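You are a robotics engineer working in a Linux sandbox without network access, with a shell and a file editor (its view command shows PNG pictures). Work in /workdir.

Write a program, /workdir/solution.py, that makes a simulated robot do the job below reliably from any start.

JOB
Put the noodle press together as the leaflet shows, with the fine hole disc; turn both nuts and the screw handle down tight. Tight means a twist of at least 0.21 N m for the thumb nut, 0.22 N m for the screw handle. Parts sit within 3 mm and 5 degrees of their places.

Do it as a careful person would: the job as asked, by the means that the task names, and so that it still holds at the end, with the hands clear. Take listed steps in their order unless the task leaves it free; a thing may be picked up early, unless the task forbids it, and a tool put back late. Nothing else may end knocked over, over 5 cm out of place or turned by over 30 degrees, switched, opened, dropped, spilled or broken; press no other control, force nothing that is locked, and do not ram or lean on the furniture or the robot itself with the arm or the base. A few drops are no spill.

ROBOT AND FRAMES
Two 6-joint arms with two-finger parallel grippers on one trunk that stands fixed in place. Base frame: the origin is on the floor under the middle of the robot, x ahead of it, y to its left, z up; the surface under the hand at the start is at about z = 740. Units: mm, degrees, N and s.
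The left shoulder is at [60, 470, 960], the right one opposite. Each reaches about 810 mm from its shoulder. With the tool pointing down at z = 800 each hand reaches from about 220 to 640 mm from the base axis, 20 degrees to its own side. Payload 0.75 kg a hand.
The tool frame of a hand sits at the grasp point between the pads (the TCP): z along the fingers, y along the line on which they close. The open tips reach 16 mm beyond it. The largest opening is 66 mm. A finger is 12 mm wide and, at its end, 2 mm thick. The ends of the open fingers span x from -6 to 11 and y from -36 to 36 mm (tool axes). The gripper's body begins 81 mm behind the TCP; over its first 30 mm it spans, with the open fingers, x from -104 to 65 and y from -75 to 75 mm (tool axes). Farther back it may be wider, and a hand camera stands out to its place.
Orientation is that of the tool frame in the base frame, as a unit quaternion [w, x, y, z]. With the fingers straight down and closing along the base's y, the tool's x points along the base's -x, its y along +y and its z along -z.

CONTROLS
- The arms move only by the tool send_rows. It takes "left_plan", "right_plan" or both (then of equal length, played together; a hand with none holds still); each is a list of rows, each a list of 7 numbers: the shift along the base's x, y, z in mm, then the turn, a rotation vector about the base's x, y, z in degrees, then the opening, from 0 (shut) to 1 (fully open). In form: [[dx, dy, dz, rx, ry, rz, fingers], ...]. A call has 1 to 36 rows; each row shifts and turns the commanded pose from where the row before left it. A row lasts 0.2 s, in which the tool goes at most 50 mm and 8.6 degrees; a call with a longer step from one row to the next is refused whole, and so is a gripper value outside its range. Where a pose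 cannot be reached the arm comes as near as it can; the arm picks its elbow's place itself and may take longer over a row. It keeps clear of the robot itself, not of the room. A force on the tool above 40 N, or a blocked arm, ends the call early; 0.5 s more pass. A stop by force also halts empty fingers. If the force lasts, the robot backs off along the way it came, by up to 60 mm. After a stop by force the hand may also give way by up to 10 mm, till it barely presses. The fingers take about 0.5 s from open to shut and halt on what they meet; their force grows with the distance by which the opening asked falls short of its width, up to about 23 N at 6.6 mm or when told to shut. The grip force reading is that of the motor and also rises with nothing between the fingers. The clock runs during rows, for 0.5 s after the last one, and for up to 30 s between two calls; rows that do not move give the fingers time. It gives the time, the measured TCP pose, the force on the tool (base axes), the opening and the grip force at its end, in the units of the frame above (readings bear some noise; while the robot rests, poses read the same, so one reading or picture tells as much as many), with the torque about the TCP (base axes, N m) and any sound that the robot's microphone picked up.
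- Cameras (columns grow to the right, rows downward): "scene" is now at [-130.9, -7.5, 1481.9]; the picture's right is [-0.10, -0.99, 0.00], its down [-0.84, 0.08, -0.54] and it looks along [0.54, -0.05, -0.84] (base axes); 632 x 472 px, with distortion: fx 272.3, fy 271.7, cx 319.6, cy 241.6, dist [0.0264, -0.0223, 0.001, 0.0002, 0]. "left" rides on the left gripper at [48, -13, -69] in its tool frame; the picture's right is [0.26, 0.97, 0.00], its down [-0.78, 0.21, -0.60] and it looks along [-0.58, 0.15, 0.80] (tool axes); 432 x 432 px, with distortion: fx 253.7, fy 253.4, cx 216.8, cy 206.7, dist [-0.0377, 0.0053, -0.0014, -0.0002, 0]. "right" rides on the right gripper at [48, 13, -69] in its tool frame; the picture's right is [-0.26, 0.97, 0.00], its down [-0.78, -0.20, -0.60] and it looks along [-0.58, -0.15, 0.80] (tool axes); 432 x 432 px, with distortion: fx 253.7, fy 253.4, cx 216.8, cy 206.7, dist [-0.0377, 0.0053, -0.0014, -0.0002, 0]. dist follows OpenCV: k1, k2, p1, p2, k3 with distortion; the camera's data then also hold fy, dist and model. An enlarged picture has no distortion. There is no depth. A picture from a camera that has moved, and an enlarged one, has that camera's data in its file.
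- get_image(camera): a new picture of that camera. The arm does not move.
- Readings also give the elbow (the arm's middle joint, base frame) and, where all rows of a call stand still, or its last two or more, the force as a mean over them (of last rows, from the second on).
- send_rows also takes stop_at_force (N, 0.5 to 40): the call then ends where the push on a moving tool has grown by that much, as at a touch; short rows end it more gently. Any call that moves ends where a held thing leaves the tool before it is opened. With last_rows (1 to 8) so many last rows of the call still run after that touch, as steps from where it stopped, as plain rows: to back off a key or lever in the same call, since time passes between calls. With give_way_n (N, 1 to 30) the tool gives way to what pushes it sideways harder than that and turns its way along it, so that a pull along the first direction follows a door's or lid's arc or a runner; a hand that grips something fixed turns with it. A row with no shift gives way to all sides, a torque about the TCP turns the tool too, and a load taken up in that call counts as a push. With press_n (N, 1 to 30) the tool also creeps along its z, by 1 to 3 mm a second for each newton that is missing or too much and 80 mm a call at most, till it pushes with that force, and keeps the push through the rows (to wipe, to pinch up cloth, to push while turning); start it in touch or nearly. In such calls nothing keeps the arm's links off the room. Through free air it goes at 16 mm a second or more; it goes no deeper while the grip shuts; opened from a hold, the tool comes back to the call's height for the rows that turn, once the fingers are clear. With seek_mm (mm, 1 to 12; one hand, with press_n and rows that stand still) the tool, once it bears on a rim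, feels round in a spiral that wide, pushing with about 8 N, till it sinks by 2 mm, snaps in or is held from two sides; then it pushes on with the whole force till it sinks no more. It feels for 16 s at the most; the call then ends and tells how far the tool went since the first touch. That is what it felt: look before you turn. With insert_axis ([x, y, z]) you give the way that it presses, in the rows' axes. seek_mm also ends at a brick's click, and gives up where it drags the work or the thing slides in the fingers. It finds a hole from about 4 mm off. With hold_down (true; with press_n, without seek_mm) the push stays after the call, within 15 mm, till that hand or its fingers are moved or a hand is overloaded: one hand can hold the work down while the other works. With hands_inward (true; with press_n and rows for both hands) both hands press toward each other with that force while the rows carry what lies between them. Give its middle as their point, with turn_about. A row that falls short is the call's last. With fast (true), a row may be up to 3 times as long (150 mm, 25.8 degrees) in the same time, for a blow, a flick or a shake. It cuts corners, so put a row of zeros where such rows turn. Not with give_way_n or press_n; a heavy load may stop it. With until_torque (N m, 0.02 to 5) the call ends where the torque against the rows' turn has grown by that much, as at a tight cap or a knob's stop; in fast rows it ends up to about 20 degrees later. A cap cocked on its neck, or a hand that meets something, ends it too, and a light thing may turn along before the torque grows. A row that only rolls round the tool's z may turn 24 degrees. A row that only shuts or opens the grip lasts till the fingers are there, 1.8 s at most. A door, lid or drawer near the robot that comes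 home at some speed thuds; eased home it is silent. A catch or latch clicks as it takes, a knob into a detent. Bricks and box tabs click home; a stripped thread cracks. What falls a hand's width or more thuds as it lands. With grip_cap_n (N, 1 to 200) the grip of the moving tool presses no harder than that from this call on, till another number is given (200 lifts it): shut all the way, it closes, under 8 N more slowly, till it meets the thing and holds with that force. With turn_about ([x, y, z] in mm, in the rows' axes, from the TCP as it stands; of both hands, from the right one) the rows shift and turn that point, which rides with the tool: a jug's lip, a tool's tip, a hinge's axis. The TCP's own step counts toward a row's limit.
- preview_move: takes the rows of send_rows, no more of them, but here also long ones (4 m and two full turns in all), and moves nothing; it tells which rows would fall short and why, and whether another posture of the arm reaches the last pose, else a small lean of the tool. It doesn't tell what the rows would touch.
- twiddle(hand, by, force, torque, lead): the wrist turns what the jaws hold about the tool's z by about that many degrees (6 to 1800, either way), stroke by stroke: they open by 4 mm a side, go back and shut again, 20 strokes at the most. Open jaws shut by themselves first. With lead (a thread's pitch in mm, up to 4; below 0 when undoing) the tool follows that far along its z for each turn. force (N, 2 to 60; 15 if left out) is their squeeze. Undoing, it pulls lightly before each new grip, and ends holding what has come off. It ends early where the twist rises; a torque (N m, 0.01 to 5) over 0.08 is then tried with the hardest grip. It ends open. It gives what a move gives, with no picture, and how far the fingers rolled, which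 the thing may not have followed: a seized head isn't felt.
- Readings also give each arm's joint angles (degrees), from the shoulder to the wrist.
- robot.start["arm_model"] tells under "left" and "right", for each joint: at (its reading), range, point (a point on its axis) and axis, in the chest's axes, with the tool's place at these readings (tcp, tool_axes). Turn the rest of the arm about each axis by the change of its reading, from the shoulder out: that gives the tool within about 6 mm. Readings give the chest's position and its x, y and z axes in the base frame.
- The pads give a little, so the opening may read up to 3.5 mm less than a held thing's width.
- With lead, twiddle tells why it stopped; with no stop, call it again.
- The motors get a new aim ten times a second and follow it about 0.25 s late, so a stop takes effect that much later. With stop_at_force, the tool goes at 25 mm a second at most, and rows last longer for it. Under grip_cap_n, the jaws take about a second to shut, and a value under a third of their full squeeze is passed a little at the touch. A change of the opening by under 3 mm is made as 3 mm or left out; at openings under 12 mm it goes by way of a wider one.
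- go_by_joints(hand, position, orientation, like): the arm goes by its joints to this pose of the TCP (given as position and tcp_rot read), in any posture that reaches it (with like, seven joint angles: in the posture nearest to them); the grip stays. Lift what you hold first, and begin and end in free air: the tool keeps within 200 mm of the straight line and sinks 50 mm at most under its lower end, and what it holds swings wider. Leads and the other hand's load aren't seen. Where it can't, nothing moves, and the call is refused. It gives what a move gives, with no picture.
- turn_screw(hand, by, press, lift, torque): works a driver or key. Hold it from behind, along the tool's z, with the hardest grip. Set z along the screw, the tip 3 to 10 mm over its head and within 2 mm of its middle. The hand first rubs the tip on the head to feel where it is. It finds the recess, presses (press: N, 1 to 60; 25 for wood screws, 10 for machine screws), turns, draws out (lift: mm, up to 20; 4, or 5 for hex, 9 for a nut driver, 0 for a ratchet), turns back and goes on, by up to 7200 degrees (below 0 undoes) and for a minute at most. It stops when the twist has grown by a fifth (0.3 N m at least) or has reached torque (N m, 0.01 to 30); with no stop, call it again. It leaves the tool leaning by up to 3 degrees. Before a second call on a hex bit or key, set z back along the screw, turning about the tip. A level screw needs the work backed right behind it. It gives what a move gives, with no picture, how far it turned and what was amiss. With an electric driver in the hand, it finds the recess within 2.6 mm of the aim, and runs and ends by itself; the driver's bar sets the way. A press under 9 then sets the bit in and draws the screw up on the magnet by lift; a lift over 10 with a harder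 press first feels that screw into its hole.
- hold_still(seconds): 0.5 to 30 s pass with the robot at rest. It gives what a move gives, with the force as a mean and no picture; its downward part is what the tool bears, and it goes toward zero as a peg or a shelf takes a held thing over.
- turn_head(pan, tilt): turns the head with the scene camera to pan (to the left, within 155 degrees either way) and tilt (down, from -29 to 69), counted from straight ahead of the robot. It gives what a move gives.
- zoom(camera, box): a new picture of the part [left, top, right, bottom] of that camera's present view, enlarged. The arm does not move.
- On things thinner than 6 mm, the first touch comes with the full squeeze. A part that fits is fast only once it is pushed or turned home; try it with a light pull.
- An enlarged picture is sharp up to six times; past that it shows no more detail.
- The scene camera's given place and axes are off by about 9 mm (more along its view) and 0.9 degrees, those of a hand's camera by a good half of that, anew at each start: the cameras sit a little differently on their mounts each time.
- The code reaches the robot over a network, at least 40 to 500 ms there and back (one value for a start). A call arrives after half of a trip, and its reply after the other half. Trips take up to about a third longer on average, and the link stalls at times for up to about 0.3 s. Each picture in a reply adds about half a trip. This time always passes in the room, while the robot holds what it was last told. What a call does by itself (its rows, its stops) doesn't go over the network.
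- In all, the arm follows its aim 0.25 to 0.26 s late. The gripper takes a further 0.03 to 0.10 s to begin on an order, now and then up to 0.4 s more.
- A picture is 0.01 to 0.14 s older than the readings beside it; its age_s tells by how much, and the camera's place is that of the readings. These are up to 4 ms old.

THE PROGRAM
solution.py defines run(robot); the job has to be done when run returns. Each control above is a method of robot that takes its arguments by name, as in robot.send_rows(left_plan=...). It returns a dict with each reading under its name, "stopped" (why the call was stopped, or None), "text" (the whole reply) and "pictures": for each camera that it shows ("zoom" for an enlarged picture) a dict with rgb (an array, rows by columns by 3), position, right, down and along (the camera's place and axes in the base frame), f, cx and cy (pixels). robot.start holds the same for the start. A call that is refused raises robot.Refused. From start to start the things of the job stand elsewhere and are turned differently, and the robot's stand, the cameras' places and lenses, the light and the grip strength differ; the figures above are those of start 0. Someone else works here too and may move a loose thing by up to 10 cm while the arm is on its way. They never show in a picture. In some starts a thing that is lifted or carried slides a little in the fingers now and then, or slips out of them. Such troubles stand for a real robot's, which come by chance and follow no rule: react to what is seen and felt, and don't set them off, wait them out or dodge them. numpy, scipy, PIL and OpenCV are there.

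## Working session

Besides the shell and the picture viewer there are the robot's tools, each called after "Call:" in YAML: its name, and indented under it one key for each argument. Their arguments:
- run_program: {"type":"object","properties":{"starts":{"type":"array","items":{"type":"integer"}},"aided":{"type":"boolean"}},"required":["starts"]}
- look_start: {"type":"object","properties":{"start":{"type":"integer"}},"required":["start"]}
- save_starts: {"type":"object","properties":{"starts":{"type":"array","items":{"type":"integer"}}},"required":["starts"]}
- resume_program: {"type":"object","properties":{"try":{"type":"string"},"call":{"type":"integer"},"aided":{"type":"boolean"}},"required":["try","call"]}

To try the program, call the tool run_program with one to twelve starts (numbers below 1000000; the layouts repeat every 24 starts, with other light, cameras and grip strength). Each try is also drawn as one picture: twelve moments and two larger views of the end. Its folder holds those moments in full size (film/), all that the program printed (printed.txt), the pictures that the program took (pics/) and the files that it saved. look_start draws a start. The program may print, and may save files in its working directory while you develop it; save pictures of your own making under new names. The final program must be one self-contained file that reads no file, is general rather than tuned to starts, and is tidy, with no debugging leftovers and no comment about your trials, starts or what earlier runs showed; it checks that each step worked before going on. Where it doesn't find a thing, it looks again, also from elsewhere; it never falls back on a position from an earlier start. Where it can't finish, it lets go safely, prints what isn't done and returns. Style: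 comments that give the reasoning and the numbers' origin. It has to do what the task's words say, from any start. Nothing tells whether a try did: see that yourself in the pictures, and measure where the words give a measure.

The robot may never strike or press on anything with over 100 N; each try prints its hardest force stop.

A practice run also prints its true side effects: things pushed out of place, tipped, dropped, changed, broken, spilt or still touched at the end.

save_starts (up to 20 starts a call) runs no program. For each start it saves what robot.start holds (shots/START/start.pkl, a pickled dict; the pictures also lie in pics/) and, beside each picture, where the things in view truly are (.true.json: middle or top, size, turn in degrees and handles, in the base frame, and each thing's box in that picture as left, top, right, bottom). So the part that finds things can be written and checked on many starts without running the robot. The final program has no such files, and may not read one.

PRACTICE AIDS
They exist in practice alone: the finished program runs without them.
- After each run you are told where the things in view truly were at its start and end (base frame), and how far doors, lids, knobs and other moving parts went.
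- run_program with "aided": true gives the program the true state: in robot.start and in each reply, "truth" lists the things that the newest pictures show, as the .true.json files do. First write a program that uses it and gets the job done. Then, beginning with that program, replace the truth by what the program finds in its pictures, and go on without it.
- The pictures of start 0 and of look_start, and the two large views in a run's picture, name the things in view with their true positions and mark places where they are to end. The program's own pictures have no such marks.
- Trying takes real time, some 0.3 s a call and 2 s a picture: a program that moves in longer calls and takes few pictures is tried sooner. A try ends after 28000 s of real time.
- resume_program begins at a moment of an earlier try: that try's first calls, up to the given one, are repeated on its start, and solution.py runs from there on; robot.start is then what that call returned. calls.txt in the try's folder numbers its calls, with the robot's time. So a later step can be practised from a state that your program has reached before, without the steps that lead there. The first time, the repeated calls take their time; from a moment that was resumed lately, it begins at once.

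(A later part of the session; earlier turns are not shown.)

```bash
cd /workdir; cat src/85_plan.py
```

```text
# ---------------------------------------------------------------- where to take a thing, and how to get it to its place

# hold is the tool's pose in the thing's frame. A plumb grip is one by which the wrist can screw the thing home;
# a backward one is left along the fingers, as there is no room above it.
Grip = collections.namedtuple("Grip", "hold width opening cost plumb backward", defaults=[False])
Move = collections.namedtuple("Move", "cost thing arm grip seat")
HOVER = 6.0  # the height over a rim from which a thing is lowered


def aimed(point, depth, tilt=0.0, lean=0.0, x=2.0):
    """The tool pose that has a point so deep between the fingers, tilted about the line on which they close
    and leaning across it. The pads' middle is 2 mm to the tool's +x."""
    turn = rot((lean, 0, 0)) @ rot((0, 180 - tilt, 0))
    return pose(point - turn @ (x, 0, TIP - depth), turn)


def grips(point, depth, width, opening, most, lean=0.0, base=pose(), cost=0.0, plumb=False):
    """Grips at every tilt up to most. Tilting keeps the pads flat on upright walls, and adds to the reach."""
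    return [Grip(base @ aimed(point, depth, tilt, lean), width, opening, cost + (tilt / 30) ** 2, plumb)
            for tilt in (*range(-50, 41, 10), 45, 50, 55) if abs(tilt) <= most]


def on_screw(x, z, yaw):
    """Frames at a point of the lying screw, in which a grip comes down on either flat side of the handle."""
    return [pose((x, 0, z), (side, 0, 0)) @ spun(yaw + turn) for side in (90, -90) for turn in (0, 180)]


def on_boss(yaw, tilt):
    """A grip on the bar's boss, which is only 8 mm high: the tips' lowest corner is at its foot."""
    hold = spun(yaw) @ aimed((0, 0, 0), 2, tilt, x=3.2 + np.clip(tilt / 6, -3.3, 3.3))
    return Grip(shifted(hold, (14.7 - lowest_tip(hold, 28)) * UP), 28, 42, 6 + (tilt / 30) ** 2, False)


GRIPS = {
    # The dish is too wide, so it is pinched by its wall. It hangs level when the fingers lean out with the
    # wall's inner side, by 21 degrees.
    DISH: grips((0, 46, 11.5), 6.5, 3.5, 12, 50, -21) + grips((0, -46, 11.5), 6.5, 3.5, 12, 50, 21),
    DISC: grips((0, 0, 2), 4, 51, WIDEST, 50),
    BARREL: grips((0, 0, 44), 9, 50, WIDEST, 55),
    PISTON: grips((0, 0, 65), 9, 17.8, 40, 55),
    # The bar's weight swings it between the pads unless it is held near its middle. Far away, it can only be had
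    # by its round boss, with the fingers pointing outward.
    BAR: [grip for x in (0, -10, 10, -20, 20) for grip in grips((x, 0, 8.5), 4.5, 30, 44, 50, cost=(x / 10) ** 2)]
         + [on_boss(yaw, tilt) for yaw in range(30, 151, 20) for tilt in range(-50, 51, 10)],
    NUT: [Grip(aimed((0, 0, 10), 4.5, x=0), 29.7, 46, 0, True), *grips((0, 0, 10), 4.5, 29.7, 46, 55)],
    # The screw can swing between fingers that hold its handle by the ends. By its shank, or by one half of
    # the handle, it is only carried.
    SCREW: [grip for base in on_screw(0, 90, 90) for grip in grips((0, 0, 0), 6.5, 62, WIDEST, 30, base=base, plumb=True)]
           + [grip for base in on_screw(0, 44, 90) for grip in grips((0, 0, 0), 7, 12, 30, 55, base=base)]
           + [grip for base in on_screw(-21, 90, 0) + on_screw(21, 90, 0)
              for grip in grips((0, 0, 0), 5.5, 18, 34, 55, base=base, cost=3)],
}


def spins(kind):
    """The turns about its own axis that leave a thing looking the same."""
    return range(0, 360, kind.period or 10)


def way_out(tool, backward=False):
    """The steepest direction in which the fingers leave a thing without brushing it, or else straight back."""
    return -tool[:3, 2] if backward else unit(UP - tool[:3, 1] * tool[2, 1])


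def released(grip):
    """The opening that lets go."""
    return min(grip.width + 12, grip.opening)


class Seat(collections.namedtuple("Seat", "parent local gate lift drop sideways plumb", defaults=(0, 35, 0, 0, False))):
    """Where a thing is to go: a pose on a parent (None for the table). Over that, in mm: gate is the rim that
    it has to pass, lift the height over the rim from which the hand first looks, and drop where it is let go.
    sideways is how far it has to come in from the side."""

    @property
    def place(self):
        return self.local if self.parent is None else self.parent.place @ self.local

    def turned(self, kind, angle):
        middle = apply(self.local, (0, 0, kind.shape.middle[2]))
        return self._replace(local=turned_about(self.local, middle, angle * UP))

    def way(self, hold):
        """The tool's poses on the way in; the last but one hovers over the rim."""
        place = self.place
        tool = place @ hold
        way = [shifted(tool, (self.gate + HOVER) * UP), shifted(tool, self.drop * UP)]
        if self.sideways:
            side = self.parent.place[:3, 1]
            side = self.sideways * side * np.sign(side @ (tool - place)[:3, 3]) + 6 * UP
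            way = [shifted(way[0], side), shifted(way[0], side / 3)] + way
        return [shifted(way[0], self.lift * UP)] + way


def in_line(held):
    """Whether a screw with this pose in the tool's frame points along the fingers."""
    return norm(swing(-held[:3, 2], UP)) < 5


def folding(arm, frame, held, obstacles):
    """The strain and the tool's poses of swinging the screw upright between the fingers, which hold it by the ends
    of its handle. Its shank goes under the cross bar's edge, and the hand rises round that edge."""
    def at(angle, clear=0.0, back=0.0):
        along = rot(angle * np.cross(UP, out)) @ UP
        across = np.cross(np.cross(UP, out), along)
        # The shank, of radius 6, bears on the edge 18 mm from its tip.
        return pose(edge + (72 + back) * along + (6 + clear) * across - turn @ apply(held, HANDLE), turn)

    shank, options = -held[:3, 2], []
    start = np.degrees(np.arctan2(abs(shank[0]), shank[2]))
    for side in (1, -1):
        out, edge = side * frame.place[:3, 1], apply(frame.place, (0, side * 15, BAR_SEAT))
        turn = rot((0, 0, bearing(out * np.sign(shank[0])))) @ rot((0, 180, 0))
        way = [at(start, 10, 40), at(start, 10), *map(at, np.linspace(start, 0, int(start / 6) + 2)), at(0, 10), at(0, 10, 60)]
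        options.append((arm.strain([way[0], *way[1::3]], obstacles), way))
    return min(options, key=rating)


class Planner:
    """Chooses hand, grip and turn for taking one thing somewhere. others are the kinds and poses of the rest."""

    def __init__(self, rig, thing, others=None):
        self.rig, self.thing, self.kind = rig, thing, thing.kind
        self.others = rig.layout(but=[thing]) if others is None else others
        self.obstacles = Obstacles(self.others)
        self.grips = sorted(GRIPS[self.kind], key=lambda grip: grip.cost)
        self._takes = {}

    def take(self, arm, grip, place):
        """The least strain with which this grip takes the thing from a place, and the grip so turned."""
        key = arm, id(grip), place.tobytes()
        if key not in self._takes:
            base = self.rig.ground(apply(place, [self.kind.shape.middle]), stands=False)[0]
            # The tips stay off the ground, at the cost of a shallower grip. Only for a disc they go right down.
            floor, shallow = (TABLE + base, 8) if self.kind is DISC else (TABLE + base + 1.5, 3)
            options = [(np.inf, None)]
            for backward in (False, True):
                for spin in spins(self.kind):
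                    tool = place @ spun(spin) @ grip.hold
                    sunk = max(0, floor - lowest_tip(tool, grip.opening))
                    if tool[2, 2] < -0.45 and sunk < shallow:
                        tool = shifted(tool, sunk * UP)
                        way = [shifted(tool, by * way_out(tool, backward)) for by in (60, 25, 4 if base else 0)]
                        cost = arm.strain(way, self.obstacles, grip.opening, 1 if base else 3, self.kind)
                        # Fingers that close on a slope roll a lying thing away.
                        options.append((cost + sunk / 2 + 5 * abs(tool[2, 1]),
                                        grip._replace(hold=inv(place) @ tool, backward=backward)))
                self._takes[key] = min(options, key=rating)
                if self._takes[key][1]:
                    break
        return self._takes[key]

    def options(self, arms, place=None):
        """Cost, hand and grip for each way to take the thing: from a place, or as it is now."""
        holder = self.thing.parent
        if place is None and holder in self.rig.arms:
            return [(0.0, holder, holder.hold)] * (holder in arms)
        place = self.thing.place if place is None else place
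        takes = ((arm, *self.take(arm, grip, place)) for grip in self.grips for arm in arms)
        return ((cost + grip.cost, arm, grip) for arm, cost, grip in takes if grip)

    def takers(self):
        return [arm for arm in self.rig.arms if any(self.options([arm]))]

    def strain(self, arm, grip, seat):
        """The strain of taking the thing, so held, down to the seat just as that is turned."""
        way = seat.way(grip.hold)
        way[-1] = shifted(way[-1], (3 if seat.parent else 7) * UP)  # at the very end the fingers may touch
        back = [shifted(way[-1], by * way_out(way[-1], True)) for by in (20, 45) if seat.sideways]
        # Beside the ring there is just room for the shut fingers; as they open, one may brush it.
        cost = arm.strain(way + back, self.obstacles, grip.width if seat.sideways else released(grip), 1, self.kind)
        if np.isfinite(cost):
            # Up to the seat itself, the thing needs room of its own.
            load = [moved_balls(tool @ inv(grip.hold), self.kind.balls) for tool in way[:-2 if seat.parent else None]]
            if self.obstacles.room(np.vstack(load), table=False) > (4 if seat.parent else 18):
                return cost
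        return np.inf

    def put(self, arm, grip, seat):
        """The least strain with which the thing, so held, goes to the seat, and the seat so turned."""
        if seat.plumb and not grip.plumb:
            return np.inf, None
        if seat.plumb and self.kind is SCREW and not in_line(inv(grip.hold)):
            cost = folding(arm, seat.parent, inv(grip.hold), self.obstacles)[0]
            return cost, seat if np.isfinite(cost) else None
        angles = spins(self.kind) if seat.parent and self.kind is not SCREW else range(0, 360, 20)
        seats = [seat.turned(self.kind, angle) for angle in angles]
        return min([(np.inf, None), *((self.strain(arm, grip, seat), seat) for seat in seats)], key=rating)

    def putters(self, seat, arms):
        return [arm for arm in arms if any(self.put(arm, grip, seat)[1] for grip in self.grips)]

    def direct(self, seat, arms, place=None):
        """The best move straight to the seat; None if there is none."""
        best = None
        for cost, arm, grip in self.options(arms, place):
            if best and grip.cost > best.cost:
                break
            if not best or cost < best.cost:
                more, turned = self.put(arm, grip, seat)
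                if turned and (not best or cost + more < best.cost):
                    best = Move(cost + more, self.thing, arm, grip, turned)
        return best

    def aside(self, toward, onward):
        """The best move to a free spot on the table, near one of these arms. onward tells what it would cost
        to go on from a pose there, or None if that pose will not do."""
        def beyond(point, arms):
            return min(max(norm((point - arm.link.shoulder)[:2]) - 470, 0) for arm in arms)

        def promise(spot):
            room = self.obstacles.room(np.array([[*spot, radius]]), table=False, enough=60)
            return np.inf if room < 15 else (1.5 * beyond(spot, toward) + beyond(spot, takers) - 2 * room
                                             + 0.1 * norm(spot - self.thing.middle))

        takers = self.takers()
        if not takers:
            return None
        lying = self.kind.lying(0, 0)
        lying = shifted(lying, -apply(lying, self.kind.shape.middle) * (1, 1, 0))
        radius = np.ptp(apply(lying, self.kind.balls[:, :3])[:, :2], axis=0).min() / 2
        spots = grid(np.arange(self.rig.near + 30 + radius, 600, 35), np.arange(-560, 561, 35), [TABLE + 10])
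        moves = []
        for spot in sorted(spots, key=promise)[:90]:
            seat = Seat(None, shifted(lying, spot * (1, 1, 0)))
            # A first guess at the turn spares most of the search for a move.
            move = any(onward(seat.turned(self.kind, angle).place) is not None
                       for angle in range(0, max(self.kind.period, 1), 60)) and self.direct(seat, takers)
            if move and apply(move.seat.place, self.kind.balls[:, :3])[:, 0].min() > self.rig.near + 20:
                more = onward(move.seat.place)
                moves += [] if more is None else [move._replace(cost=move.cost + more)]
            if len(moves) == 3:
                break
        return min(moves, key=lambda move: move.cost, default=None)

    def route(self, seat, arms):
        """The move to the seat; or else one to a spot from which another hand or grip gets the thing there;
        or else one that at least brings it within reach of that other hand."""
        def onward(place):
            move = self.direct(seat, putters, place)
            return move and move.cost

        move = self.direct(seat, arms)
        putters = [] if move else self.putters(seat, arms)
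        if putters:
            move = self.aside(putters, onward)
            if not move and not any(self.options(putters)):
                move = self.aside(putters, lambda place: min(map(rating, self.options(putters, place)), default=None))
        return move


def make_room(rig, thing, seat, arms, movable):
    """A move that takes away one of the movable parts, if that part keeps the thing from its seat."""
    def distance(other):
        return min(norm((other.middle - point)[:2]) for point in (thing.middle, seat.place[:3, 3]))

    for other in sorted((other for other in movable if distance(other) < 220), key=distance):
        rest = rig.layout(but=[thing, other])
        if Planner(rig, thing, rest).route(seat, arms):
            def onward(place):
                middle = apply(place, other.shape.middle)
                return 0 if min(norm((middle - point)[:2]) for point in (thing.middle, seat.place[:3, 3])) > 220 else None

            move = Planner(rig, other).aside(rig.arms, onward)
            if move:
                return move
    return None


# ---------------------------------------------------------------- bringing the frame within reach

# path holds the frame's poses; in_way the loose parts that lie on it.
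Haul = collections.namedtuple("Haul", "cost arm post path in_way")
PINCH, BITE = 100.0, 17.0  # a post is pinched just over the bridge, lest the frame tip, and deep between the fingers


def workable(arm, frame, margin=0.0):
    """Whether this arm's wrist gets upright over both studs and over the screw, even margin mm farther out."""
    for point in ((0, 0, BOSS_TOP + 115), (-STUD, 0, STUD_TOP + 42), (STUD, 0, STUD_TOP + 42)):
        point = apply(frame, point)
        out = unit((point - arm.link.shoulder) * (1, 1, 0))
        q = arm.solve(pose(point + margin * out, rot((0, 0, bearing(out))) @ rot((0, 180, 0))))
        if q is None or spare(q) < 3:
            return False
    return True


def towed(frame, post, step):
    """The frame's pose after one post is pulled by a small step. It trails like a cart, held back by the friction
    under its base, which on average acts 62 mm from the middle."""
    across = np.cross(UP, frame[:3, 0]) * post
    turn = np.degrees(across @ step / (62 ** 2 + post ** 2))
    return shifted(turned_about(frame, apply(frame, (post, 0, 0)), turn * UP), step)


def hauls(rig, arm, frame, movable):
    """All pulls on a post, straight or curved, that make the frame workable for this arm and keep it off what
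    must stay; each as short as can be, and also drawn out by 4, 8 and 12 cm."""
    base = np.c_[grid(np.linspace(-85, 85, 9), np.linspace(-55, 55, 6), [8]), np.full(54, 10)]
    fixed = Obstacles(rig.layout(but=[thing for thing in rig.things if thing.root is frame or thing in movable]))
    loose = {thing: Obstacles([(thing.kind, thing.place)]) for thing in movable}
    at_start = fixed.room(moved_balls(frame.place, base), table=False)
    for post, aside, bend in itertools.product((-STUD, STUD), range(-80, 81, 10), (0, -2, 2, -4, 4)):
        way = bearing(arm.link.shoulder - apply(frame.place, (post, 0, 0))) + aside
        # A frame that is pushed by its rear post would jack-knife.
        pushed = max(0, 0.3 - np.sign(post) * np.cos(np.radians(way - yaw_of(frame.place))))
        path, overhang, beyond = [frame.place], 0, 0
        while len(path) < 42 and beyond <= 12:
            path = path + [towed(path[-1], post, 10 * rot((0, 0, way + bend * len(path)))[:, 0])]
            balls = moved_balls(path[-1], base)
            # A corner may stand out over the table's edge; with its middle near that, the frame would tip.
            overhang = max(overhang, rig.near - balls[:, 0].min())
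            if fixed.room(balls, table=False) < min(at_start - 1 + len(path), 14) or path[-1][0, 3] < rig.near + 40:
                break
            if workable(arm, path[-1], 12):
                if beyond % 4 == 0:
                    lane = np.vstack([moved_balls(place, base) for place in path[::-3]])
                    in_way = [thing for thing in movable if loose[thing].room(lane, table=False) < 15]
                    cost = len(path) / 8 + len(in_way) + 4 * pushed + overhang / 15 + abs(bend) / 6
                    yield Haul(cost, arm, post, path, in_way)
                beyond += 1


def layout_after(rig, frame, place, but=()):
    """The kinds and poses of the things, with the frame and what it bears moved to a place."""
    move = place @ inv(frame.place)
    return [(thing.kind, move @ thing.place if thing.root is frame else thing.place)
            for thing in rig.things if thing not in but]


def stretches(path):
    """A haul's path in even parts of up to 11 cm. In a longer one the pull turns too far from the hold."""
    marks = np.linspace(0, len(path) - 1, (len(path) - 2) // 11 + 2).round().astype(int)
    return [path[first:last + 1] for first, last in zip(marks, marks[1:])]


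def pinch(rig, haul, frame, stretch):
    """The strain and the tool's first pose for the best hold on the post over a stretch of the haul."""
    best, poses = (np.inf, None), [stretch[k] for k in (0, len(stretch) // 2, -1)]
    posts = [apply(place, (haul.post, 0, PINCH)) for place in poses]
    pull = unit(posts[-1] - posts[0])
    scenes = [Obstacles(layout_after(rig, frame, place, haul.in_way)) for place in poses]
    for yaw, tilt in itertools.product(range(0, 360, 15), (-55, -45, 35, 45, 55)):
        tool = upright(*posts[0], yaw) @ aimed((0, 0, 0), BITE, tilt)
        # The post creeps between the pads unless it is pulled along the line on which they close. The worst is a
        # pull that draws it toward their tips.
        cost = 3 * (1 - (tool[:3, 1] @ pull) ** 2) + 6 * max(0, -tool[:3, 2] @ pull)
        for post, scene in zip(posts, scenes):
            if cost < best[0]:
                there = shifted(tool, post - posts[0])
                cost += haul.arm.strain([shifted(there, by * way_off(tool)) for by in (45, 22, 0)], scene, 36) / 3
        best = min(best, (cost, tool), key=rating)
    return best


def way_off(tool):
    """The direction in which tilted fingers leave an upright post."""
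    return unit(unit(-tool[:3, 2] * (1, 1, 0)) + 0.4 * UP)


def choice_of_hauls(rig, arm, frame, movable):
    """The hauls that this arm can pinch, the easiest first, and of those that end alike only one."""
    ends = []
    for haul in sorted(hauls(rig, arm, frame, movable), key=rating)[:250]:
        if all(norm(gap(haul.path[-1], end) * (1, 1, 0, 0, 0, 2.5)) > 35 for end in ends):
            haul = haul._replace(cost=haul.cost + sum(pinch(rig, haul, frame, part)[0] for part in stretches(haul.path)))
            if np.isfinite(haul.cost):
                ends.append(haul.path[-1])
                # What the frame would shut in has to go first as well.
                shut_in = [thing for thing in movable if thing not in haul.in_way and not Planner(
                    rig, thing, layout_after(rig, frame, haul.path[-1], [thing, *haul.in_way])).takers()]
                yield haul._replace(in_way=haul.in_way + shut_in)


def out_of_way(rig, frame, haul, thing):
    """A move that takes a part off the frame's path, to where the hauling arm gets at it afterwards."""
    def onward(place):
        if lane.room(moved_balls(place, thing.kind.balls), table=False) > 25:
            for grip in later.grips:
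                cost = later.take(haul.arm, grip, place)[0] + grip.cost
                if np.isfinite(cost):
                    return cost
        return None

    lane = Obstacles([(FRAME, place) for place in haul.path[::-2]])
    later = Planner(rig, thing, layout_after(rig, frame, haul.path[-1], [thing]))
    return Planner(rig, thing).aside([haul.arm], onward)
```

```bash
cd /workdir; cat src/87_handle.py src/88_thread.py
```

```text
# ---------------------------------------------------------------- taking and putting

def approach(rig, arm, thing, grip):
    """Brings the open fingers round a thing, looking again as they come nearer."""
    def over(height):
        tool = thing.place @ grip.hold
        return shifted(tool, height * way_out(tool, grip.backward))

    rig.travel(arm, arm.reach(over(60)))
    rig.confirm(arm.camera, thing)
    arm.glide(over(30), 12)
    rig.confirm(arm.camera, thing)
    for _ in range(3):
        arm.settle(over(16), -10 * way_out(arm.place, grip.backward))
        rig.confirm(arm.camera, thing)
        if norm(gap(arm.place, over(16))[:2]) < 1:
            break
    arm.glide(over(0), 5)


def holds(arm, width):
    """The pads give, so the opening reads up to 3.5 mm less than the width that they hold."""
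    return max(width - 4.5, 0.4) < arm.reading("opening") < width + 2


def look_at_load(rig, arm):
    """Finds how the thing lies in the fingers. It may have slid along the pads, or swung between them."""
    thing = arm.load
    if not holds(arm, arm.held.width):
        rig.forget(thing)
        raise Trouble(f"the {thing.name} is no longer in the fingers")
    for doubt in (1, 4):
        thing.loosen([doubt, 0.2, doubt, doubt, 2 * doubt, doubt / 2], arm.place)
        if rig.look(arm.camera, thing):
            return
    view, pads = arm.camera.shoot(), apply(arm.place, (2, 0, 9))
    doubt, blockers = np.diag(np.square([4, 4, 4, 5, 5, 5])), rig.blockers(view, thing)
    starts = [turned_about(thing.place, pads, angle * arm.place[:3, 1]) for angle in range(-90, 91, 10)]
    starts += [shifted(thing.place, -slid * UP) for slid in (8, 16, 24)]
    fits = [locate(view, thing.shape, start, doubt, blockers) for start in starts]
    # A pose in which little of the thing shows fits too easily.
    best = max(fits, key=lambda fit: fit.merit * (fit.count > 0.4 * max(other.count for other in fits)))
    if best.merit < 0.5:
        raise Trouble(f"the {thing.name} is not as it should be in the fingers")
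    thing.put(arm, best.place, [3, 1, 3, 2, 4, 2], arm.place)
    rig.observe(view, thing, start=best.place)


def as_planned(arm, hold):
    """Whether the held thing lies within 4 mm and 8 degrees of this hold."""
    return norm(gap(arm.load.place @ hold, arm.place) * (1, 1, 1, 0.5, 0.5, 0.5)) < 4


def pick(rig, arm, thing, grip):
    if arm.load is thing:
        return
    rig.park(rig.other(arm))
    arm.grip(grip.opening)
    approach(rig, arm, thing, grip)
    if thing.kind is DISC and hole_count(arm.camera.shoot(thing.outline), thing) < FEW_HOLES:
        raise WrongDisc("that is not the fine hole disc")
    if lowest_tip(arm.place, grip.opening) < TABLE + 1:
        arm.push(shifted(arm.place, -2.5 * UP))
    arm.grip(0)
    if not holds(arm, grip.width):
        raise Trouble(f"the fingers missed the {thing.name}")
    # Closing draws the thing to the middle between the fingers.
    thing.put(arm, thing.place, [1, 1.5, 1, 2, 2, 1], arm.place)
    arm.load, arm.held, thing.raised, thing.refuted = thing, grip, 0.0, []
    arm.relax()
    # Under a load the stretched arm sags by up to 2 cm; each move makes up for what the last one lacked.
    lifted = shifted(arm.place, (HOVER if grip.backward else 25) * UP)
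    for _ in range(3):
        arm.glide(lifted, 6)
        if gap(arm.place, lifted)[2] < (4 if grip.backward else 8):
            break
    look_at_load(rig, arm)


def let_go(arm, parent, place, sigma):
    """Opens the fingers; the thing is then taken to lie at that place."""
    arm.relax()
    arm.load.put(parent, place, sigma)
    arm.load = None
    arm.grip(released(arm.held))


def misfit(thing, seat):
    """How far a thing is from its seat: sideways, in height, and in tilt."""
    off = inv(seat.place) @ thing.place
    return norm(off[:2, 3]), off[2, 3], tilt_of(off)


def seated(thing, seat):
    aside, height, tilt = misfit(thing, seat)
    return thing.parent is seat.parent and aside < 3 and abs(height) < 3 and tilt < 4


def inspect(rig, arm, thing, doubt, views=1):
    """Finds how a thing sits on the frame, in so many pictures from farther off and from different sides."""
    frame, seen = thing.root, 0
    for arm, rolls in itertools.product((arm, rig.other(arm)), ((-30, 0, 30), (-150, -120, 120, 150), (-90, -60, 60, 90))):
        if seen == views:
            break
        rig.park(rig.other(arm))
        q = rig.vantage(arm, thing.outline, 230, rolls, but=thing)
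        if q is not None:
            rig.travel(arm, q)
            arm.grip(WIDEST)
            rig.confirm(arm.camera, frame)
            thing.loosen(np.multiply(doubt, not seen))
            seen += thing in rig.look(arm.camera, frame, thing, points=thing.outline)
    if not seen:
        rig.forget(thing)
        raise Trouble(f"the {thing.name} is not where it was put")


def lay_down(rig, arm, seat):
    """Puts the held thing on the table."""
    thing = arm.load
    rig.travel(arm, arm.reach(seat.way(inv(thing.local))[0]))
    look_at_load(rig, arm)
    _, hover, down = seat.way(inv(thing.local))
    arm.glide(hover, 8)
    for depth in (4, 9):
        if arm.push(shifted(down, -depth * UP))[2] < -2.5:
            break
    if misfit(thing, seat)[1] > 8:
        raise Trouble(f"something lies where the {thing.name} was to go")
    let_go(arm, None, shifted(seat.place, gap(seat.place, thing.place)[:3] * (1, 1, 0)), flat(3, 3))
    arm.glide(shifted(arm.place, 30 * way_out(arm.place)), 8)
    rig.confirm(arm.camera, thing)


def set_down(rig, arm):
    """Lowers what the hand holds, however that hangs, on the freest spot within reach, till it touches."""
    thing, obstacles = arm.load, rig.obstacles(arm)
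    # It may fall over, so the spots are well inside the table's edge and the scene camera's view.
    spots = grid(np.arange(rig.near + 110, 580, 35), np.arange(-420, 421, 35), [TABLE + 10])
    for spot in sorted(spots, key=lambda spot: -obstacles.room(np.array([[*spot, 0]]), table=False, enough=130)):
        for roll in (0, 90, -90):
            tool = upright(*spot, bearing(spot - arm.link.shoulder) + roll) @ aimed((0, 0, 0), 0)
            height = min(apply(tool @ thing.local, thing.kind.balls[:, :3])[:, 2].min(), lowest_tip(tool, WIDEST))
            way = [shifted(tool, (TABLE + by - height) * UP) for by in (70, *range(20, -21, -5))]
            if arm.strain([way[0], way[4]], obstacles, load=thing.kind) < 3:
                rig.travel(arm, arm.reach(way[0]))
                for tool in way[1:]:
                    if arm.push(tool, 5)[2] < -5:
                        break
                let_go(arm, None, thing.place, flat(10, 10))
                arm.glide(way[0], 8)
                rig.forget(thing)
                return
    raise Trouble(f"there is no room to put the {thing.name} down")


def bring(rig, arm, seat):
    """Carries the held thing to just over the rim of its seat."""
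    def way():
        return seat.way(inv(arm.load.local))

    hold = inv(arm.load.local)
    rig.travel(arm, arm.reach(way()[0]))
    look_at_load(rig, arm)
    if not as_planned(arm, hold) and np.isinf(Planner(rig, arm.load).strain(arm, arm.hold, seat)):
        raise Trouble(f"the {arm.load.name} has slid in the fingers")
    for k in range(1, len(way()) - 1):
        rig.confirm(arm.camera, seat.parent.root)
        arm.glide(way()[k], 10)
    rig.confirm(arm.camera, seat.parent.root)


def line_up(rig, arm, seat, within):
    """Brings the held thing to rest over the rim, true to a picture that shows it together with its seat."""
    def hover():
        return seat.way(inv(thing.local))[-2]

    thing = arm.load
    # What counts is the part of it that meets the rim: for the bar, that is its two ends.
    rim = [(-STUD, 0, 0), (STUD, 0, 0)] if thing.kind is BAR else [(0, 0, 0)]
    for _ in range(5):
        arm.settle(hover(), within=min(within, 0.7))
        thing.loosen([0.3, 0.1, 0.3, 0.2, 0.5, 0.2], arm.place)
        points = np.r_[thing.outline, thing.outline - (HOVER + 12) * UP, [seat.place[:3, 3]]]
        seen = rig.look(arm.camera, seat.parent, thing, points=points)
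        if thing not in seen:
            look_at_load(rig, arm)
        if seat.parent not in seen:  # a nut hides all of the frame that is near it
            rig.confirm(arm.camera, seat.parent.root)
        off = apply(thing.place, rim) - apply(hover() @ thing.local, rim)
        if np.linalg.norm(off[:, :2], axis=1).max() < within:
            break


def lower(rig, arm, seat, within):
    """Lowers the held thing into its seat. Where it is caught on the rim, it is lifted and lined up again,
    from the third time on a little to each side in turn."""
    def height():
        return (arm.place - seat.way(inv(arm.load.local))[-1])[2, 3]

    for aside in (0, 0, *ring_of(1.5 * within, 0, 5)[[0, 2, 4, 1, 3]]):
        line_up(rig, arm, seat._replace(local=shifted(seat.local, aside)), within)
        start, depth = arm.place, height()
        # The joints are soft, about 0.6 N a millimetre, so a few millimetres beyond a touch press but lightly.
        for down in [down for down in (HOVER + 7, HOVER + 12) if down < depth] + [depth + (0 if seat.drop else 2)]:
            short = arm.push(shifted(start, -down * UP))
            if short[2] < -9:
                break
        if height() < 4.5:
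            return
        arm.push(start)
    raise Trouble(f"the {arm.load.name} does not go in")


def insert(rig, arm, seat, within):
    """Lowers the held thing, which is over the rim of its seat, lets go and sees how it sits."""
    thing = arm.load
    lower(rig, arm, seat, within)
    if seat.plumb:
        # A nut or the screw stays on the start of its thread, with the fingers round it.
        let_go(arm, seat.parent, thing.place, [1.5, 1.5, 2, 3, 3, 0.5])
    elif seat.sideways:
        let_go(arm, seat.parent, seat.place, flat(2, 0.5))
        arm.glide(shifted(arm.place, 45 * way_out(arm.place, True)), 5)
    else:
        let_go(arm, seat.parent, seat.place, [1.5, 1.5, 2, 3, 3, 0.5])
        arm.glide(shifted(arm.place, 25 * way_out(arm.place)), 6)
        rig.confirm(arm.camera, thing.root)
        if not (rig.look(arm.camera, thing) and seated(thing, seat)):
            inspect(rig, arm, thing, [2, 2, 3, 4, 4, 1])


def centre(rig, arm, dish, seat, within, allowed):
    """Nothing guides the dish to the middle of the base, and it may shift as the fingers open. So it is measured
    from two sides, and taken again till it lies within allowed, which grows with each try."""
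    for allowed in (*np.linspace(allowed, 2.4, 4), np.inf):
        inspect(rig, arm, dish, flat(2.5), views=2)
        options = list(Planner(rig, dish).options(rig.arms)) if allowed < misfit(dish, seat)[0] < 20 else []
        if not options:
            return
        _, arm, grip = min(options, key=rating)
        pick(rig, arm, dish, grip)
        insert(rig, arm, seat.turned(DISH, yaw_of(dish.place) - yaw_of(seat.place)), within)


def pull(rig, frame, haul, stretch):
    """Pinches the post and pulls the frame along one stretch, leg by leg, or till the post creeps in the fingers."""
    def post(place):
        return apply(place, (haul.post, 0, PINCH))

    def before(distance):
        return shifted(hold, post(frame.place) - post(stretch[0]) + distance * way_off(hold))

    def check(good, mishap):
        # The fingers are wedges: the deeper the post of 14 mm lies between them, the less their opening reads.
        if not (good and 6 < arm.reading("opening") < 16):
            raise Trouble(mishap)

    arm, hold = haul.arm, pinch(rig, haul, frame, stretch)[1]
    if hold is None:
        raise Trouble("the fingers do not get at the frame's post")
    arm.grip(36)
    rig.travel(arm, arm.reach(before(55)))
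    rig.confirm(arm.camera, frame)
    arm.settle(before(28), -10 * way_off(hold), within=1.5)
    rig.confirm(arm.camera, frame)
    arm.glide(before(0), 5)
    try:
        arm.grip(0)
        check(True, "the fingers missed the post")
        start, lag = shifted(arm.place, -post(frame.place)), np.zeros(3)
        for place in [*stretch[2:-1:2], *stretch[-1:] * 4]:
            was = arm.place
            # The frame takes up to 25 N, under which the soft arm trails its command by up to 10 cm.
            # Each leg allows for the last one's lag.
            lag = arm.push(shifted(start, post(place) + lag), 5) * (1, 1, 0)
            frame.local = towed(frame.place, haul.post, gap(was, arm.place)[:3] * (1, 1, 0))
            frame.loosen([3, 3, 1, 1, 1, 3])
            rig.confirm(arm.camera, frame)
            check(tilt_of(frame.place) < 6 and norm(lag) < 125, "the frame does not follow")
            crept = (apply(arm.place, (2, 0, TIP - BITE)) - post(frame.place)) @ way_off(hold)
            if not -14 < crept < 7 or norm(post(frame.place) - post(stretch[-1])) < 6:
                break
    finally:
        arm.relax()
        arm.grip(36)
        arm.glide(shifted(arm.place, 45 * way_off(hold)), 8)
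        frame.put(None, FRAME.lying(*frame.place[:2, 3], yaw_of(frame.place)), flat(4, 3))
    rig.confirm(arm.camera, frame)


def drag(rig, frame, haul):
    """Takes the frame along a haul's path, with a new hold on its post for each stretch."""
    post = (haul.post, 0, PINCH)
    track = np.array([apply(place, post) for place in haul.path])
    rig.park(rig.other(haul.arm))
    for _ in range(10):
        path = [frame.place]
        for point in track[cdist(track, [apply(frame.place, post)]).argmin() + 1:]:
            path.append(towed(path[-1], haul.post, (point - apply(path[-1], post)) * (1, 1, 0)))
        if len(path) < 2 + workable(haul.arm, frame.place, 8):
            return
        pull(rig, frame, haul, stretches(path)[0])
    raise Trouble("the frame does not follow")
# ---------------------------------------------------------------- screwing home

# grip is how the fingers take it from above, lift how far they rise to go back round it, and tight the twist asked for.
Thread = collections.namedtuple("Thread", "pitch grip lift tight")
THREADS = {NUT: Thread(1.25, GRIPS[NUT][0]._replace(opening=42), 0, 0.21),
           SCREW: Thread(1.75, Grip(aimed(HANDLE, 6, x=0), 18, 38, 0, True), 24, 0.22)}
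ROLL = 158.0  # how far the wrist is turned either way


def fold(rig, arm, frame):
    """Swings the held screw in line with the fingers."""
    screw = arm.load
    for _ in range(3):
        if in_line(screw.local):
            return
        strain, way = folding(arm, frame, screw.local, rig.obstacles(arm))
        if np.isinf(strain):
            break
        rig.travel(arm, arm.reach(way[0]))
        look_at_load(rig, arm)
        rig.confirm(arm.camera, frame)
        way = folding(arm, frame, screw.local, rig.obstacles(arm))[1]
        arm.glide(way[1], 8)
        try:
            arm.follow([arm.reach(tool, arm.goal) for tool in way[2:-2]], learn=0)
        finally:
            arm.glide(way[-2], 5)
        handle = apply(screw.place, HANDLE)
        screw.put(arm, turned_about(screw.place, handle, swing(screw.place[:3, 2], UP)), [1.5, 0.5, 1, 1, 4, 1],
                  pose(handle, arm.place[:3, :3]))
        arm.glide(way[-1], 10)
        look_at_load(rig, arm)
    if not in_line(screw.local):
        raise Trouble("the screw does not swing upright in the fingers")


def over_thread(arm, thing):
    """The tool's pose for a stroke: upright over the thing, with the wrist wound back as far as it can be."""
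    tool = thing.place @ THREADS[thing.kind].grip.hold
    tool = turned_about(tool, tool[:3, 3], swing(tool[:3, 2], -UP))
    q = arm.link.inverse(tool)
    if q is None:
        raise Trouble(f"the {arm.hand} hand does not reach the {thing.name}")
    # The handle can be taken again after each half turn, a nut at any turn.
    room = q[5] - arm.errors[5] + ROLL
    return tool @ spun(-room + (room % 180 if thing.kind is SCREW else 0))


def look_at_thread(rig, arm, thing, seat):
    thing.loosen([0.4, 0.4, 1, 0.5, 0.5, 5])
    return thing in rig.look(arm.camera, seat.parent, thing, points=np.r_[thing.outline, [seat.place[:3, 3]]])


def take_again(rig, arm, thing, seat):
    """Winds the open hand back and shuts it on the thing."""
    thread = THREADS[thing.kind]
    if norm(gap(arm.place, over_thread(arm, thing))[:2]) > 12:
        rig.travel(arm, arm.reach(shifted(over_thread(arm, thing), 45 * UP)))
        rig.confirm(arm.camera, seat.parent)
    else:
        if thread.lift:
            arm.glide(shifted(arm.place, thread.lift * UP), 10)
        arm.roll(arm.reach(over_thread(arm, thing))[5], fast=True)
    arm.grip(thread.grip.opening)
    seen = look_at_thread(rig, arm, thing, seat)
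    # The joints sag and creep, so the hand is set right for each stroke.
    tool = over_thread(arm, thing)
    if gap(tool, arm.place)[2] > 12:
        if norm(gap(arm.place, tool)[:2]) > 2:
            arm.settle(shifted(tool, 22 * UP), within=1.0)
        arm.glide(tool, 6)
    if norm(gap(arm.place, tool) * (1, 1, 0.4, 0.5, 0.5, 0.1)) > (3 if thread.lift else 1.5):
        arm.settle(tool, within=1.0)
    arm.rest()
    arm.grip(0)
    if not holds(arm, thread.grip.width):
        if not seen:
            rig.forget(thing)
        raise Trouble(f"the fingers missed the {thing.name} on its thread")


def tighten(arm, idle):
    """Turns on by small steps, and gives the greatest twist beyond the idle one. At about 0.35 N m the pads slip
    and begin to creep off sideways, so it ends at 0.31, or as soon as the twist falls."""
    most = 0.0
    for _ in range(16):
        arm.follow([arm.goal + (0, 0, 0, 0, 0, turn) for turn in (1.5, 3)], learn=0)
        most = max(most, arm.twist - idle)
        if most > 0.31 or arm.twist - idle < most - 0.1:
            break
    arm.relax()
    return most


def screw_home(rig, arm, thing, seat):
    """Turns a thing that stands on its thread down, stroke by stroke, till it is tight."""
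    thread, idle, twists, heights = THREADS[thing.kind], [0.06], [], []
    rig.park(rig.other(arm))
    # A nut takes about 7 strokes, the screw 12. The twist is read to some 0.03 N m, hence the margin.
    for _ in range(24):
        take_again(rig, arm, thing, seat)
        # A stop takes a quarter of a second, so the last turns are made slowly.
        start = arm.q[5]
        heights.append(misfit(thing, seat)[1])
        near = heights[-1] < thread.pitch * (ROLL - start) / 360 + 1.8
        if arm.roll(ROLL, learn=0, fast=not near, until_torque=0.1 if near else 0.2):
            twists.append(tighten(arm, np.median(idle)))
        else:
            idle.append(arm.twist)
        turn = arm.q[5] - start
        thing.local = shifted(thing.local @ spun(-turn), -thread.pitch * turn / 360 * UP)
        arm.grip(thread.grip.opening)
        stuck = len(heights) > 8 and heights[-9] - heights[-1] < 1
        if max(twists, default=0) > thread.tight + 0.07 or len(twists) == 4 or stuck:
            break
    arm.glide(shifted(arm.place, 30 * UP), 8)
    look_at_thread(rig, arm, thing, seat)
    if not seated(thing, seat):
        raise Trouble(f"the {thing.name} does not go down its thread")
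    if max(twists, default=0) < thread.tight:
        raise Trouble(f"the {thing.name} is not tight")
```

```bash
cd /workdir; cat src/90_job.py
```

```text
# ---------------------------------------------------------------- the job

class Job:
    def __init__(self, robot):
        self.rig = Rig(robot)
        new = functools.partial(Thing, self.rig.belief)
        self.leaflet, self.frame, self.block = new(LEAFLET), new(FRAME), new(BLOCK)
        self.dish, self.barrel, self.piston, self.bar, self.screw = map(new, (DISH, BARREL, PISTON, BAR, SCREW))
        self.discs = [new(DISC, raised=STAND_TOP), new(DISC, raised=STAND_TOP)]
        self.nuts = [new(NUT, "first nut"), new(NUT, "second nut")]
        # Large things are searched for first: a small one may fit a part of a large one.
        self.loose = [self.frame, self.bar, self.dish, self.screw, self.barrel, self.block, self.piston,
                      *self.discs, *self.nuts]
        self.done = []

    def pending(self):
        """The parts still to go on, in the leaflet's order, each with its seat and how closely it is lined up
        (a third of its play)."""
        frame = self.frame
        steps = [(self.dish, Seat(frame, pose((0, 0, BASE_TOP)), lift=50, drop=0.5, sideways=92), 0.8),
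                 (self.discs[0], Seat(frame, pose((0, 0, LEDGE)), 15, 60, drop=17), 0.8),
                 (self.barrel, Seat(frame, pose((0, 0, LEDGE + 3)), 12, 50), 1.0),
                 (self.piston, Seat(self.barrel, pose(), 60, 25), 0.6),
                 (self.bar, Seat(frame, pose((0, 0, BAR_SEAT)), 30, 20), 0.7),
                 # The nuts and the screw slide on freely; only their last 7 and 10 mm are turned.
                 (self.nuts[0], Seat(frame, pose((-STUD, 0, NUT_SEAT)), 16, 12, drop=7, plumb=True), 0.6),
                 (self.nuts[1], Seat(frame, pose((STUD, 0, NUT_SEAT)), 16, 12, drop=7, plumb=True), 0.6),
                 (self.screw, Seat(frame, pose((0, 0, BOSS_TOP - 57)), 57, 10, drop=10, plumb=True), 0.8)]
        return [step for step in steps if step[0] not in self.done]

    # ---- looking

    def overview(self):
        return self.rig.head.panorama(np.r_[grid(*ZONE.T, (TABLE, TABLE + 100)), [[850, 0, TABLE + 290]]])

    def wake(self):
        """Finds the things, and how the arms and cameras truly stand to them."""
        rig = self.rig
        for arm in rig.arms:
            arm.follow(arm.eased([arm.goal, PARK]))
        view = self.overview()
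        rig.discover(view, [self.leaflet], np.array([[560, -350], [900, 350]]))
        rig.discover(view, self.loose)
        rig.near = near_edge(view)
        self.discs.sort(key=lambda disc: -hole_count(view, disc) if disc in rig.things else -FEW_HOLES)
        for arm in rig.arms:
            with contextlib.suppress(Trouble):  # every later picture adds to the calibration, too
                self.calibrate(arm)
        for disc in [disc for disc in self.discs if disc in rig.things]:
            stand = Thing(rig.belief, STAND)
            stand.put(None, STAND.lying(*disc.place[:2, 3]), flat(2))
            rig.things.append(stand)

    def calibrate(self, arm):
        """Ties the hand's camera to its fingers, and both to the table, by pictures from several poses."""
        rig = self.rig
        rig.park(rig.other(arm))
        rig.travel(arm, np.array([-35 * np.sign(arm.link.shoulder[1]), -10, 100, 0, 90, 0]))
        for opening in (10, 33, WIDEST):
            arm.grip(opening)
            rig.observe(View(arm.camera.enlarge((40, 90), (382, 432)), arm.camera), arm)
        for rolls in ((-30, 0, 30), (-120, -90, 90, 120)) if self.frame in rig.things else ():
            q = rig.vantage(arm, apply(self.frame.place, [(0, 0, 80)]), 330, rolls, but=self.frame)
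            if q is not None:
                rig.travel(arm, q)
                view = arm.camera.shoot()
                for thing in sorted(rig.things, key=lambda thing: thing is not self.frame):
                    if arm.camera.sees(thing.outline)[1].mean() > 0.7:
                        rig.observe(view, thing)

    def survey(self):
        """Checks where everything stands, since someone may have moved it, and searches for what is missing."""
        def in_doubt(thing):
            if thing not in rig.things:
                return True
            thing.loosen(flat(0.7, 0.5))
            whole = len(Trace(view, thing.shape, thing.place, whole=True))
            return not rig.observe(view, thing) and rig.shown(view, thing) > 0.6 * whole

        rig = self.rig
        for arm in rig.arms:
            rig.park(arm)
        view = self.overview()
        self.frame.refuted = []  # nothing else can be mistaken for it
        rig.discover(view, [thing for thing in self.loose if thing.parent is None and in_doubt(thing)])
        if self.frame not in rig.things:
            self.sweep(self.frame, 420)
        rig.ghosts = []

    def look_from_afar(self, points, distance):
        """A picture of these points from the nearer free hand that gets a sight of them; None if neither does."""
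        rig = self.rig
        for arm in sorted(rig.arms, key=lambda arm: norm(points[0] - arm.link.shoulder)):
            q = None if arm.load else rig.vantage(arm, points, distance)
            if q is not None:
                rig.park(rig.other(arm))
                rig.travel(arm, q)
                arm.grip(WIDEST)
                return arm.camera.shoot()
        return None

    def sweep(self, thing, distance=300):
        """Searches the table with the hands' cameras, beginning where the thing was last."""
        spots = [thing.middle * (1, 1, 0) + TABLE * UP, *grid((330, 480, 630), range(-450, 451, 180), [TABLE])]
        for spot in sorted(spots, key=lambda spot: norm(spot - thing.middle)):
            view = self.look_from_afar(spot + ring_of(40, 15), distance)
            if view:
                self.rig.discover(view, [thing])
            if thing in self.rig.things:
                return
        raise Trouble(f"the {thing.name} is not to be found")

    def seek(self, thing, seat):
        """Finds a part that the scene camera does not show on the table: it may have dropped into its seat."""
        rig, last = self.rig, thing.place
        if norm(gap(last, seat.place)[:2]) < 60:
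            place = shifted(seat.turned(thing.kind, yaw_of(last) - yaw_of(seat.place)).place, seat.drop * seat.plumb * UP)
            view = self.look_from_afar(apply(place, thing.kind.balls[:, :3]), 230)
            if view and rig.observe(view, self.frame):
                thing.put(seat.parent, place, [3, 3, 4, 4, 4, 10])
                if rig.observe(view, thing, least=0.55):
                    rig.things.append(thing)
                    return
                thing.put(None, last, np.zeros(6))
        self.sweep(thing)

    # ---- building

    def movable(self, but=None):
        return [thing for thing, _, _ in self.pending()
                if thing in self.rig.things and thing.parent is None and thing.kind is not DISC and thing is not but]

    def shift(self, move):
        pick(self.rig, move.arm, move.thing, move.grip)
        lay_down(self.rig, move.arm, move.seat)

    def able(self):
        return [arm for arm in self.rig.arms if workable(arm, self.frame.place)]

    def next_move(self, thing, seat):
        """The move that brings the thing to its seat or nearer to that; None if there is none."""
        arms = self.able() if seat.plumb else self.rig.arms
        return Planner(self.rig, thing).route(seat, arms) or make_room(self.rig, thing, seat, arms, self.movable(but=thing))

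    def rehearse(self, haul=None):
        """Plans the rest of the job, after a haul if one is given, without moving. Gives the number of parts that
        would be left over and the cost of the moves up to there."""
        def suppose(move):
            move.thing.parent, move.thing.local = move.seat.parent, move.seat.local
            # Each time that a part is laid down is a risk, most of all for the thin disc.
            costs.append(move.cost + (0 if move.seat.parent else 8 if move.thing.kind is DISC else 2))

        rig, steps, costs = self.rig, self.pending(), [haul.cost if haul else 0]
        saved = [(thing, thing.parent, thing.local) for thing in rig.things]
        try:
            for thing in haul.in_way if haul else ():
                move = out_of_way(rig, self.frame, haul, thing)
                if not move:
                    return len(steps), np.inf
                suppose(move)
            self.frame.local = haul.path[-1] if haul else self.frame.local
            for k, (thing, seat, _) in enumerate(steps):
                for _ in range(4 * (thing in rig.things)):
                    move = thing.parent is None and self.next_move(thing, seat)
                    if not move:
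                        break
                    suppose(move)
                if thing in rig.things and thing.parent is None or seat.plumb and not self.able():
                    return len(steps) - k, sum(costs)
            return 0, sum(costs)
        finally:
            for thing, parent, local in saved:
                thing.parent, thing.local = parent, local

    def haul(self):
        """Pulls the frame elsewhere, after clearing its way, if the job cannot be finished where it stands and gets
        farther there. Tells whether it did."""
        rig, best = self.rig, ((self.rehearse()[0], -np.inf), None)
        for arm in rig.arms if best[0][0] else ():
            whole = 0
            for haul in itertools.islice(choice_of_hauls(rig, arm, self.frame, self.movable()), 12):
                outcome = self.rehearse(haul)
                best, whole = min(best, (outcome, haul), key=rating), whole + (outcome[0] == 0)
                if whole == 2:
                    break
        haul = best[1]
        if haul:
            for thing in haul.in_way:
                move = out_of_way(rig, self.frame, haul, thing)
                if not move:
                    raise Trouble(f"the {thing.name} is in the frame's way")
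                self.shift(move)
            self.doubt_dish()
            drag(rig, self.frame, haul)
        return bool(haul)

    def doubt_dish(self):
        """The dish stands loose on the base, so it is measured again whenever that may have shaken it."""
        self.done = [thing for thing in self.done if thing is not self.dish]

    def carry(self, move, within):
        """Takes a part to its seat."""
        rig, thing, arm = self.rig, move.thing, move.arm
        pick(rig, arm, thing, move.grip)
        if thing is self.screw:
            fold(rig, arm, self.frame)
        if not as_planned(arm, move.grip.hold):
            move = Planner(rig, thing).direct(move.seat, [arm])
        if not move:
            raise Trouble(f"the {thing.name} does not get to its place as it lies in the fingers")
        bring(rig, arm, move.seat)
        insert(rig, arm, move.seat, within)

    def fetch(self, thing, seat, within):
        """Makes one move toward getting the thing into its seat; gives the arm that has put it there, if one has."""
        held = thing.parent in self.rig.arms
        # The frame is best pulled near while it is bare.
        if not held and not (self.done and self.able()) and self.haul():
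            return None
        move = self.next_move(thing, seat)
        if move and move.seat.parent:
            self.carry(move, within)
            return move.arm
        if held and not (move and move.thing is thing):
            self.put_aside(thing.parent)
        elif move:
            self.shift(move)
        elif not self.haul():
            raise Trouble(f"neither hand gets the {thing.name} to its place")
        return None

    def advance(self, thing, seat, within):
        """Gets on with one step; tells whether the thing is now in its seat, and tight if it screws."""
        def entered():
            """Whether the thing is in its seat, or lacks only being turned down or centred."""
            aside, _, tilt = misfit(thing, seat)
            nearly = seat.plumb and aside < 4 or seat.sideways and aside < 20 and tilt < 4
            return seated(thing, seat) or thing.parent is seat.parent and nearly

        rig = self.rig
        for arm in rig.arms:
            if arm.load not in (None, thing):
                self.put_aside(arm)
        if thing not in rig.things:
            self.seek(thing, seat)
        if not entered():
            arm = self.fetch(thing, seat, within)
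            if arm is None:
                return False
            if not entered():
                raise Trouble(f"the {thing.name} does not sit right")
        elif seat.plumb and not self.able():
            if not self.haul():
                raise Trouble("the frame cannot be brought within reach")
            return False
        else:
            arm = min(self.able() or rig.arms, key=lambda arm: norm(self.frame.middle - arm.link.shoulder))
        if seat.plumb:
            screw_home(rig, arm, thing, seat)
        elif seat.sideways:
            # Half of what is allowed, or three quarters once other parts are in the way of the hand.
            centre(rig, arm, thing, seat, within, 2.2 if self.done else 1.5)
        if not seated(thing, seat):
            raise Trouble(f"the {thing.name} is off its place")
        return True

    def build(self):
        """Works on the first step that is not done, till all are or one has gone wrong a dozen times."""
        mishaps = collections.Counter()
        for _ in range(70):
            if not self.pending():
                return
            thing, seat, within = self.pending()[0]
            try:
                self.recover(afresh=mishaps[thing] % 3 == 2)
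                self.survey()
                if self.advance(thing, seat, within):
                    self.done.append(thing)
                    if thing is self.screw:
                        self.doubt_dish()
            except (Trouble, np.linalg.LinAlgError) as trouble:
                mishaps[thing] += 1
                if mishaps[thing] == 12:
                    raise Trouble(trouble) from trouble
                print(f"Trying again, as {trouble}.")
                for arm in self.rig.arms:
                    arm.shunned = np.r_[arm.shunned, [arm.q]]
                if isinstance(trouble, WrongDisc):
                    self.discs.reverse()

    # ---- when something goes wrong

    def put_aside(self, arm):
        """Lays what a hand holds on a free spot, so that it can be taken afresh."""
        move = Planner(self.rig, arm.load).aside([arm], lambda place: 0)
        if move:
            with contextlib.suppress(Trouble):
                lay_down(self.rig, arm, move.seat)
        if arm.load:
            set_down(self.rig, arm)

    def recover(self, afresh):
        """After a mishap: opens the hands that hold nothing, and if asked, puts down what the others hold."""
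        for arm in self.rig.arms:
            if arm.load and not holds(arm, arm.held.width):
                self.rig.forget(arm.load)
            if arm.load and afresh:
                self.put_aside(arm)
            elif not arm.load and arm.order == 0:
                arm.grip(min(arm.opening + 12, WIDEST))

    def leave(self):
        """Leaves the hands empty and clear."""
        for act in (lambda: self.recover(afresh=True), *(functools.partial(self.rig.park, arm) for arm in self.rig.arms)):
            try:
                act()
            except Trouble as trouble:
                print(f"While clearing the hands: {trouble}.")


def run(robot):
    job = Job(robot)
    try:
        job.wake()
        job.build()
    except Trouble as trouble:
        print(f"Giving up, as {trouble}.")
    job.leave()
    undone = [thing.name for thing, _, _ in job.pending()]
    print("Not done: " + ", ".join(undone) if undone else "The press is put together, and the nuts and the screw are tight.")
```

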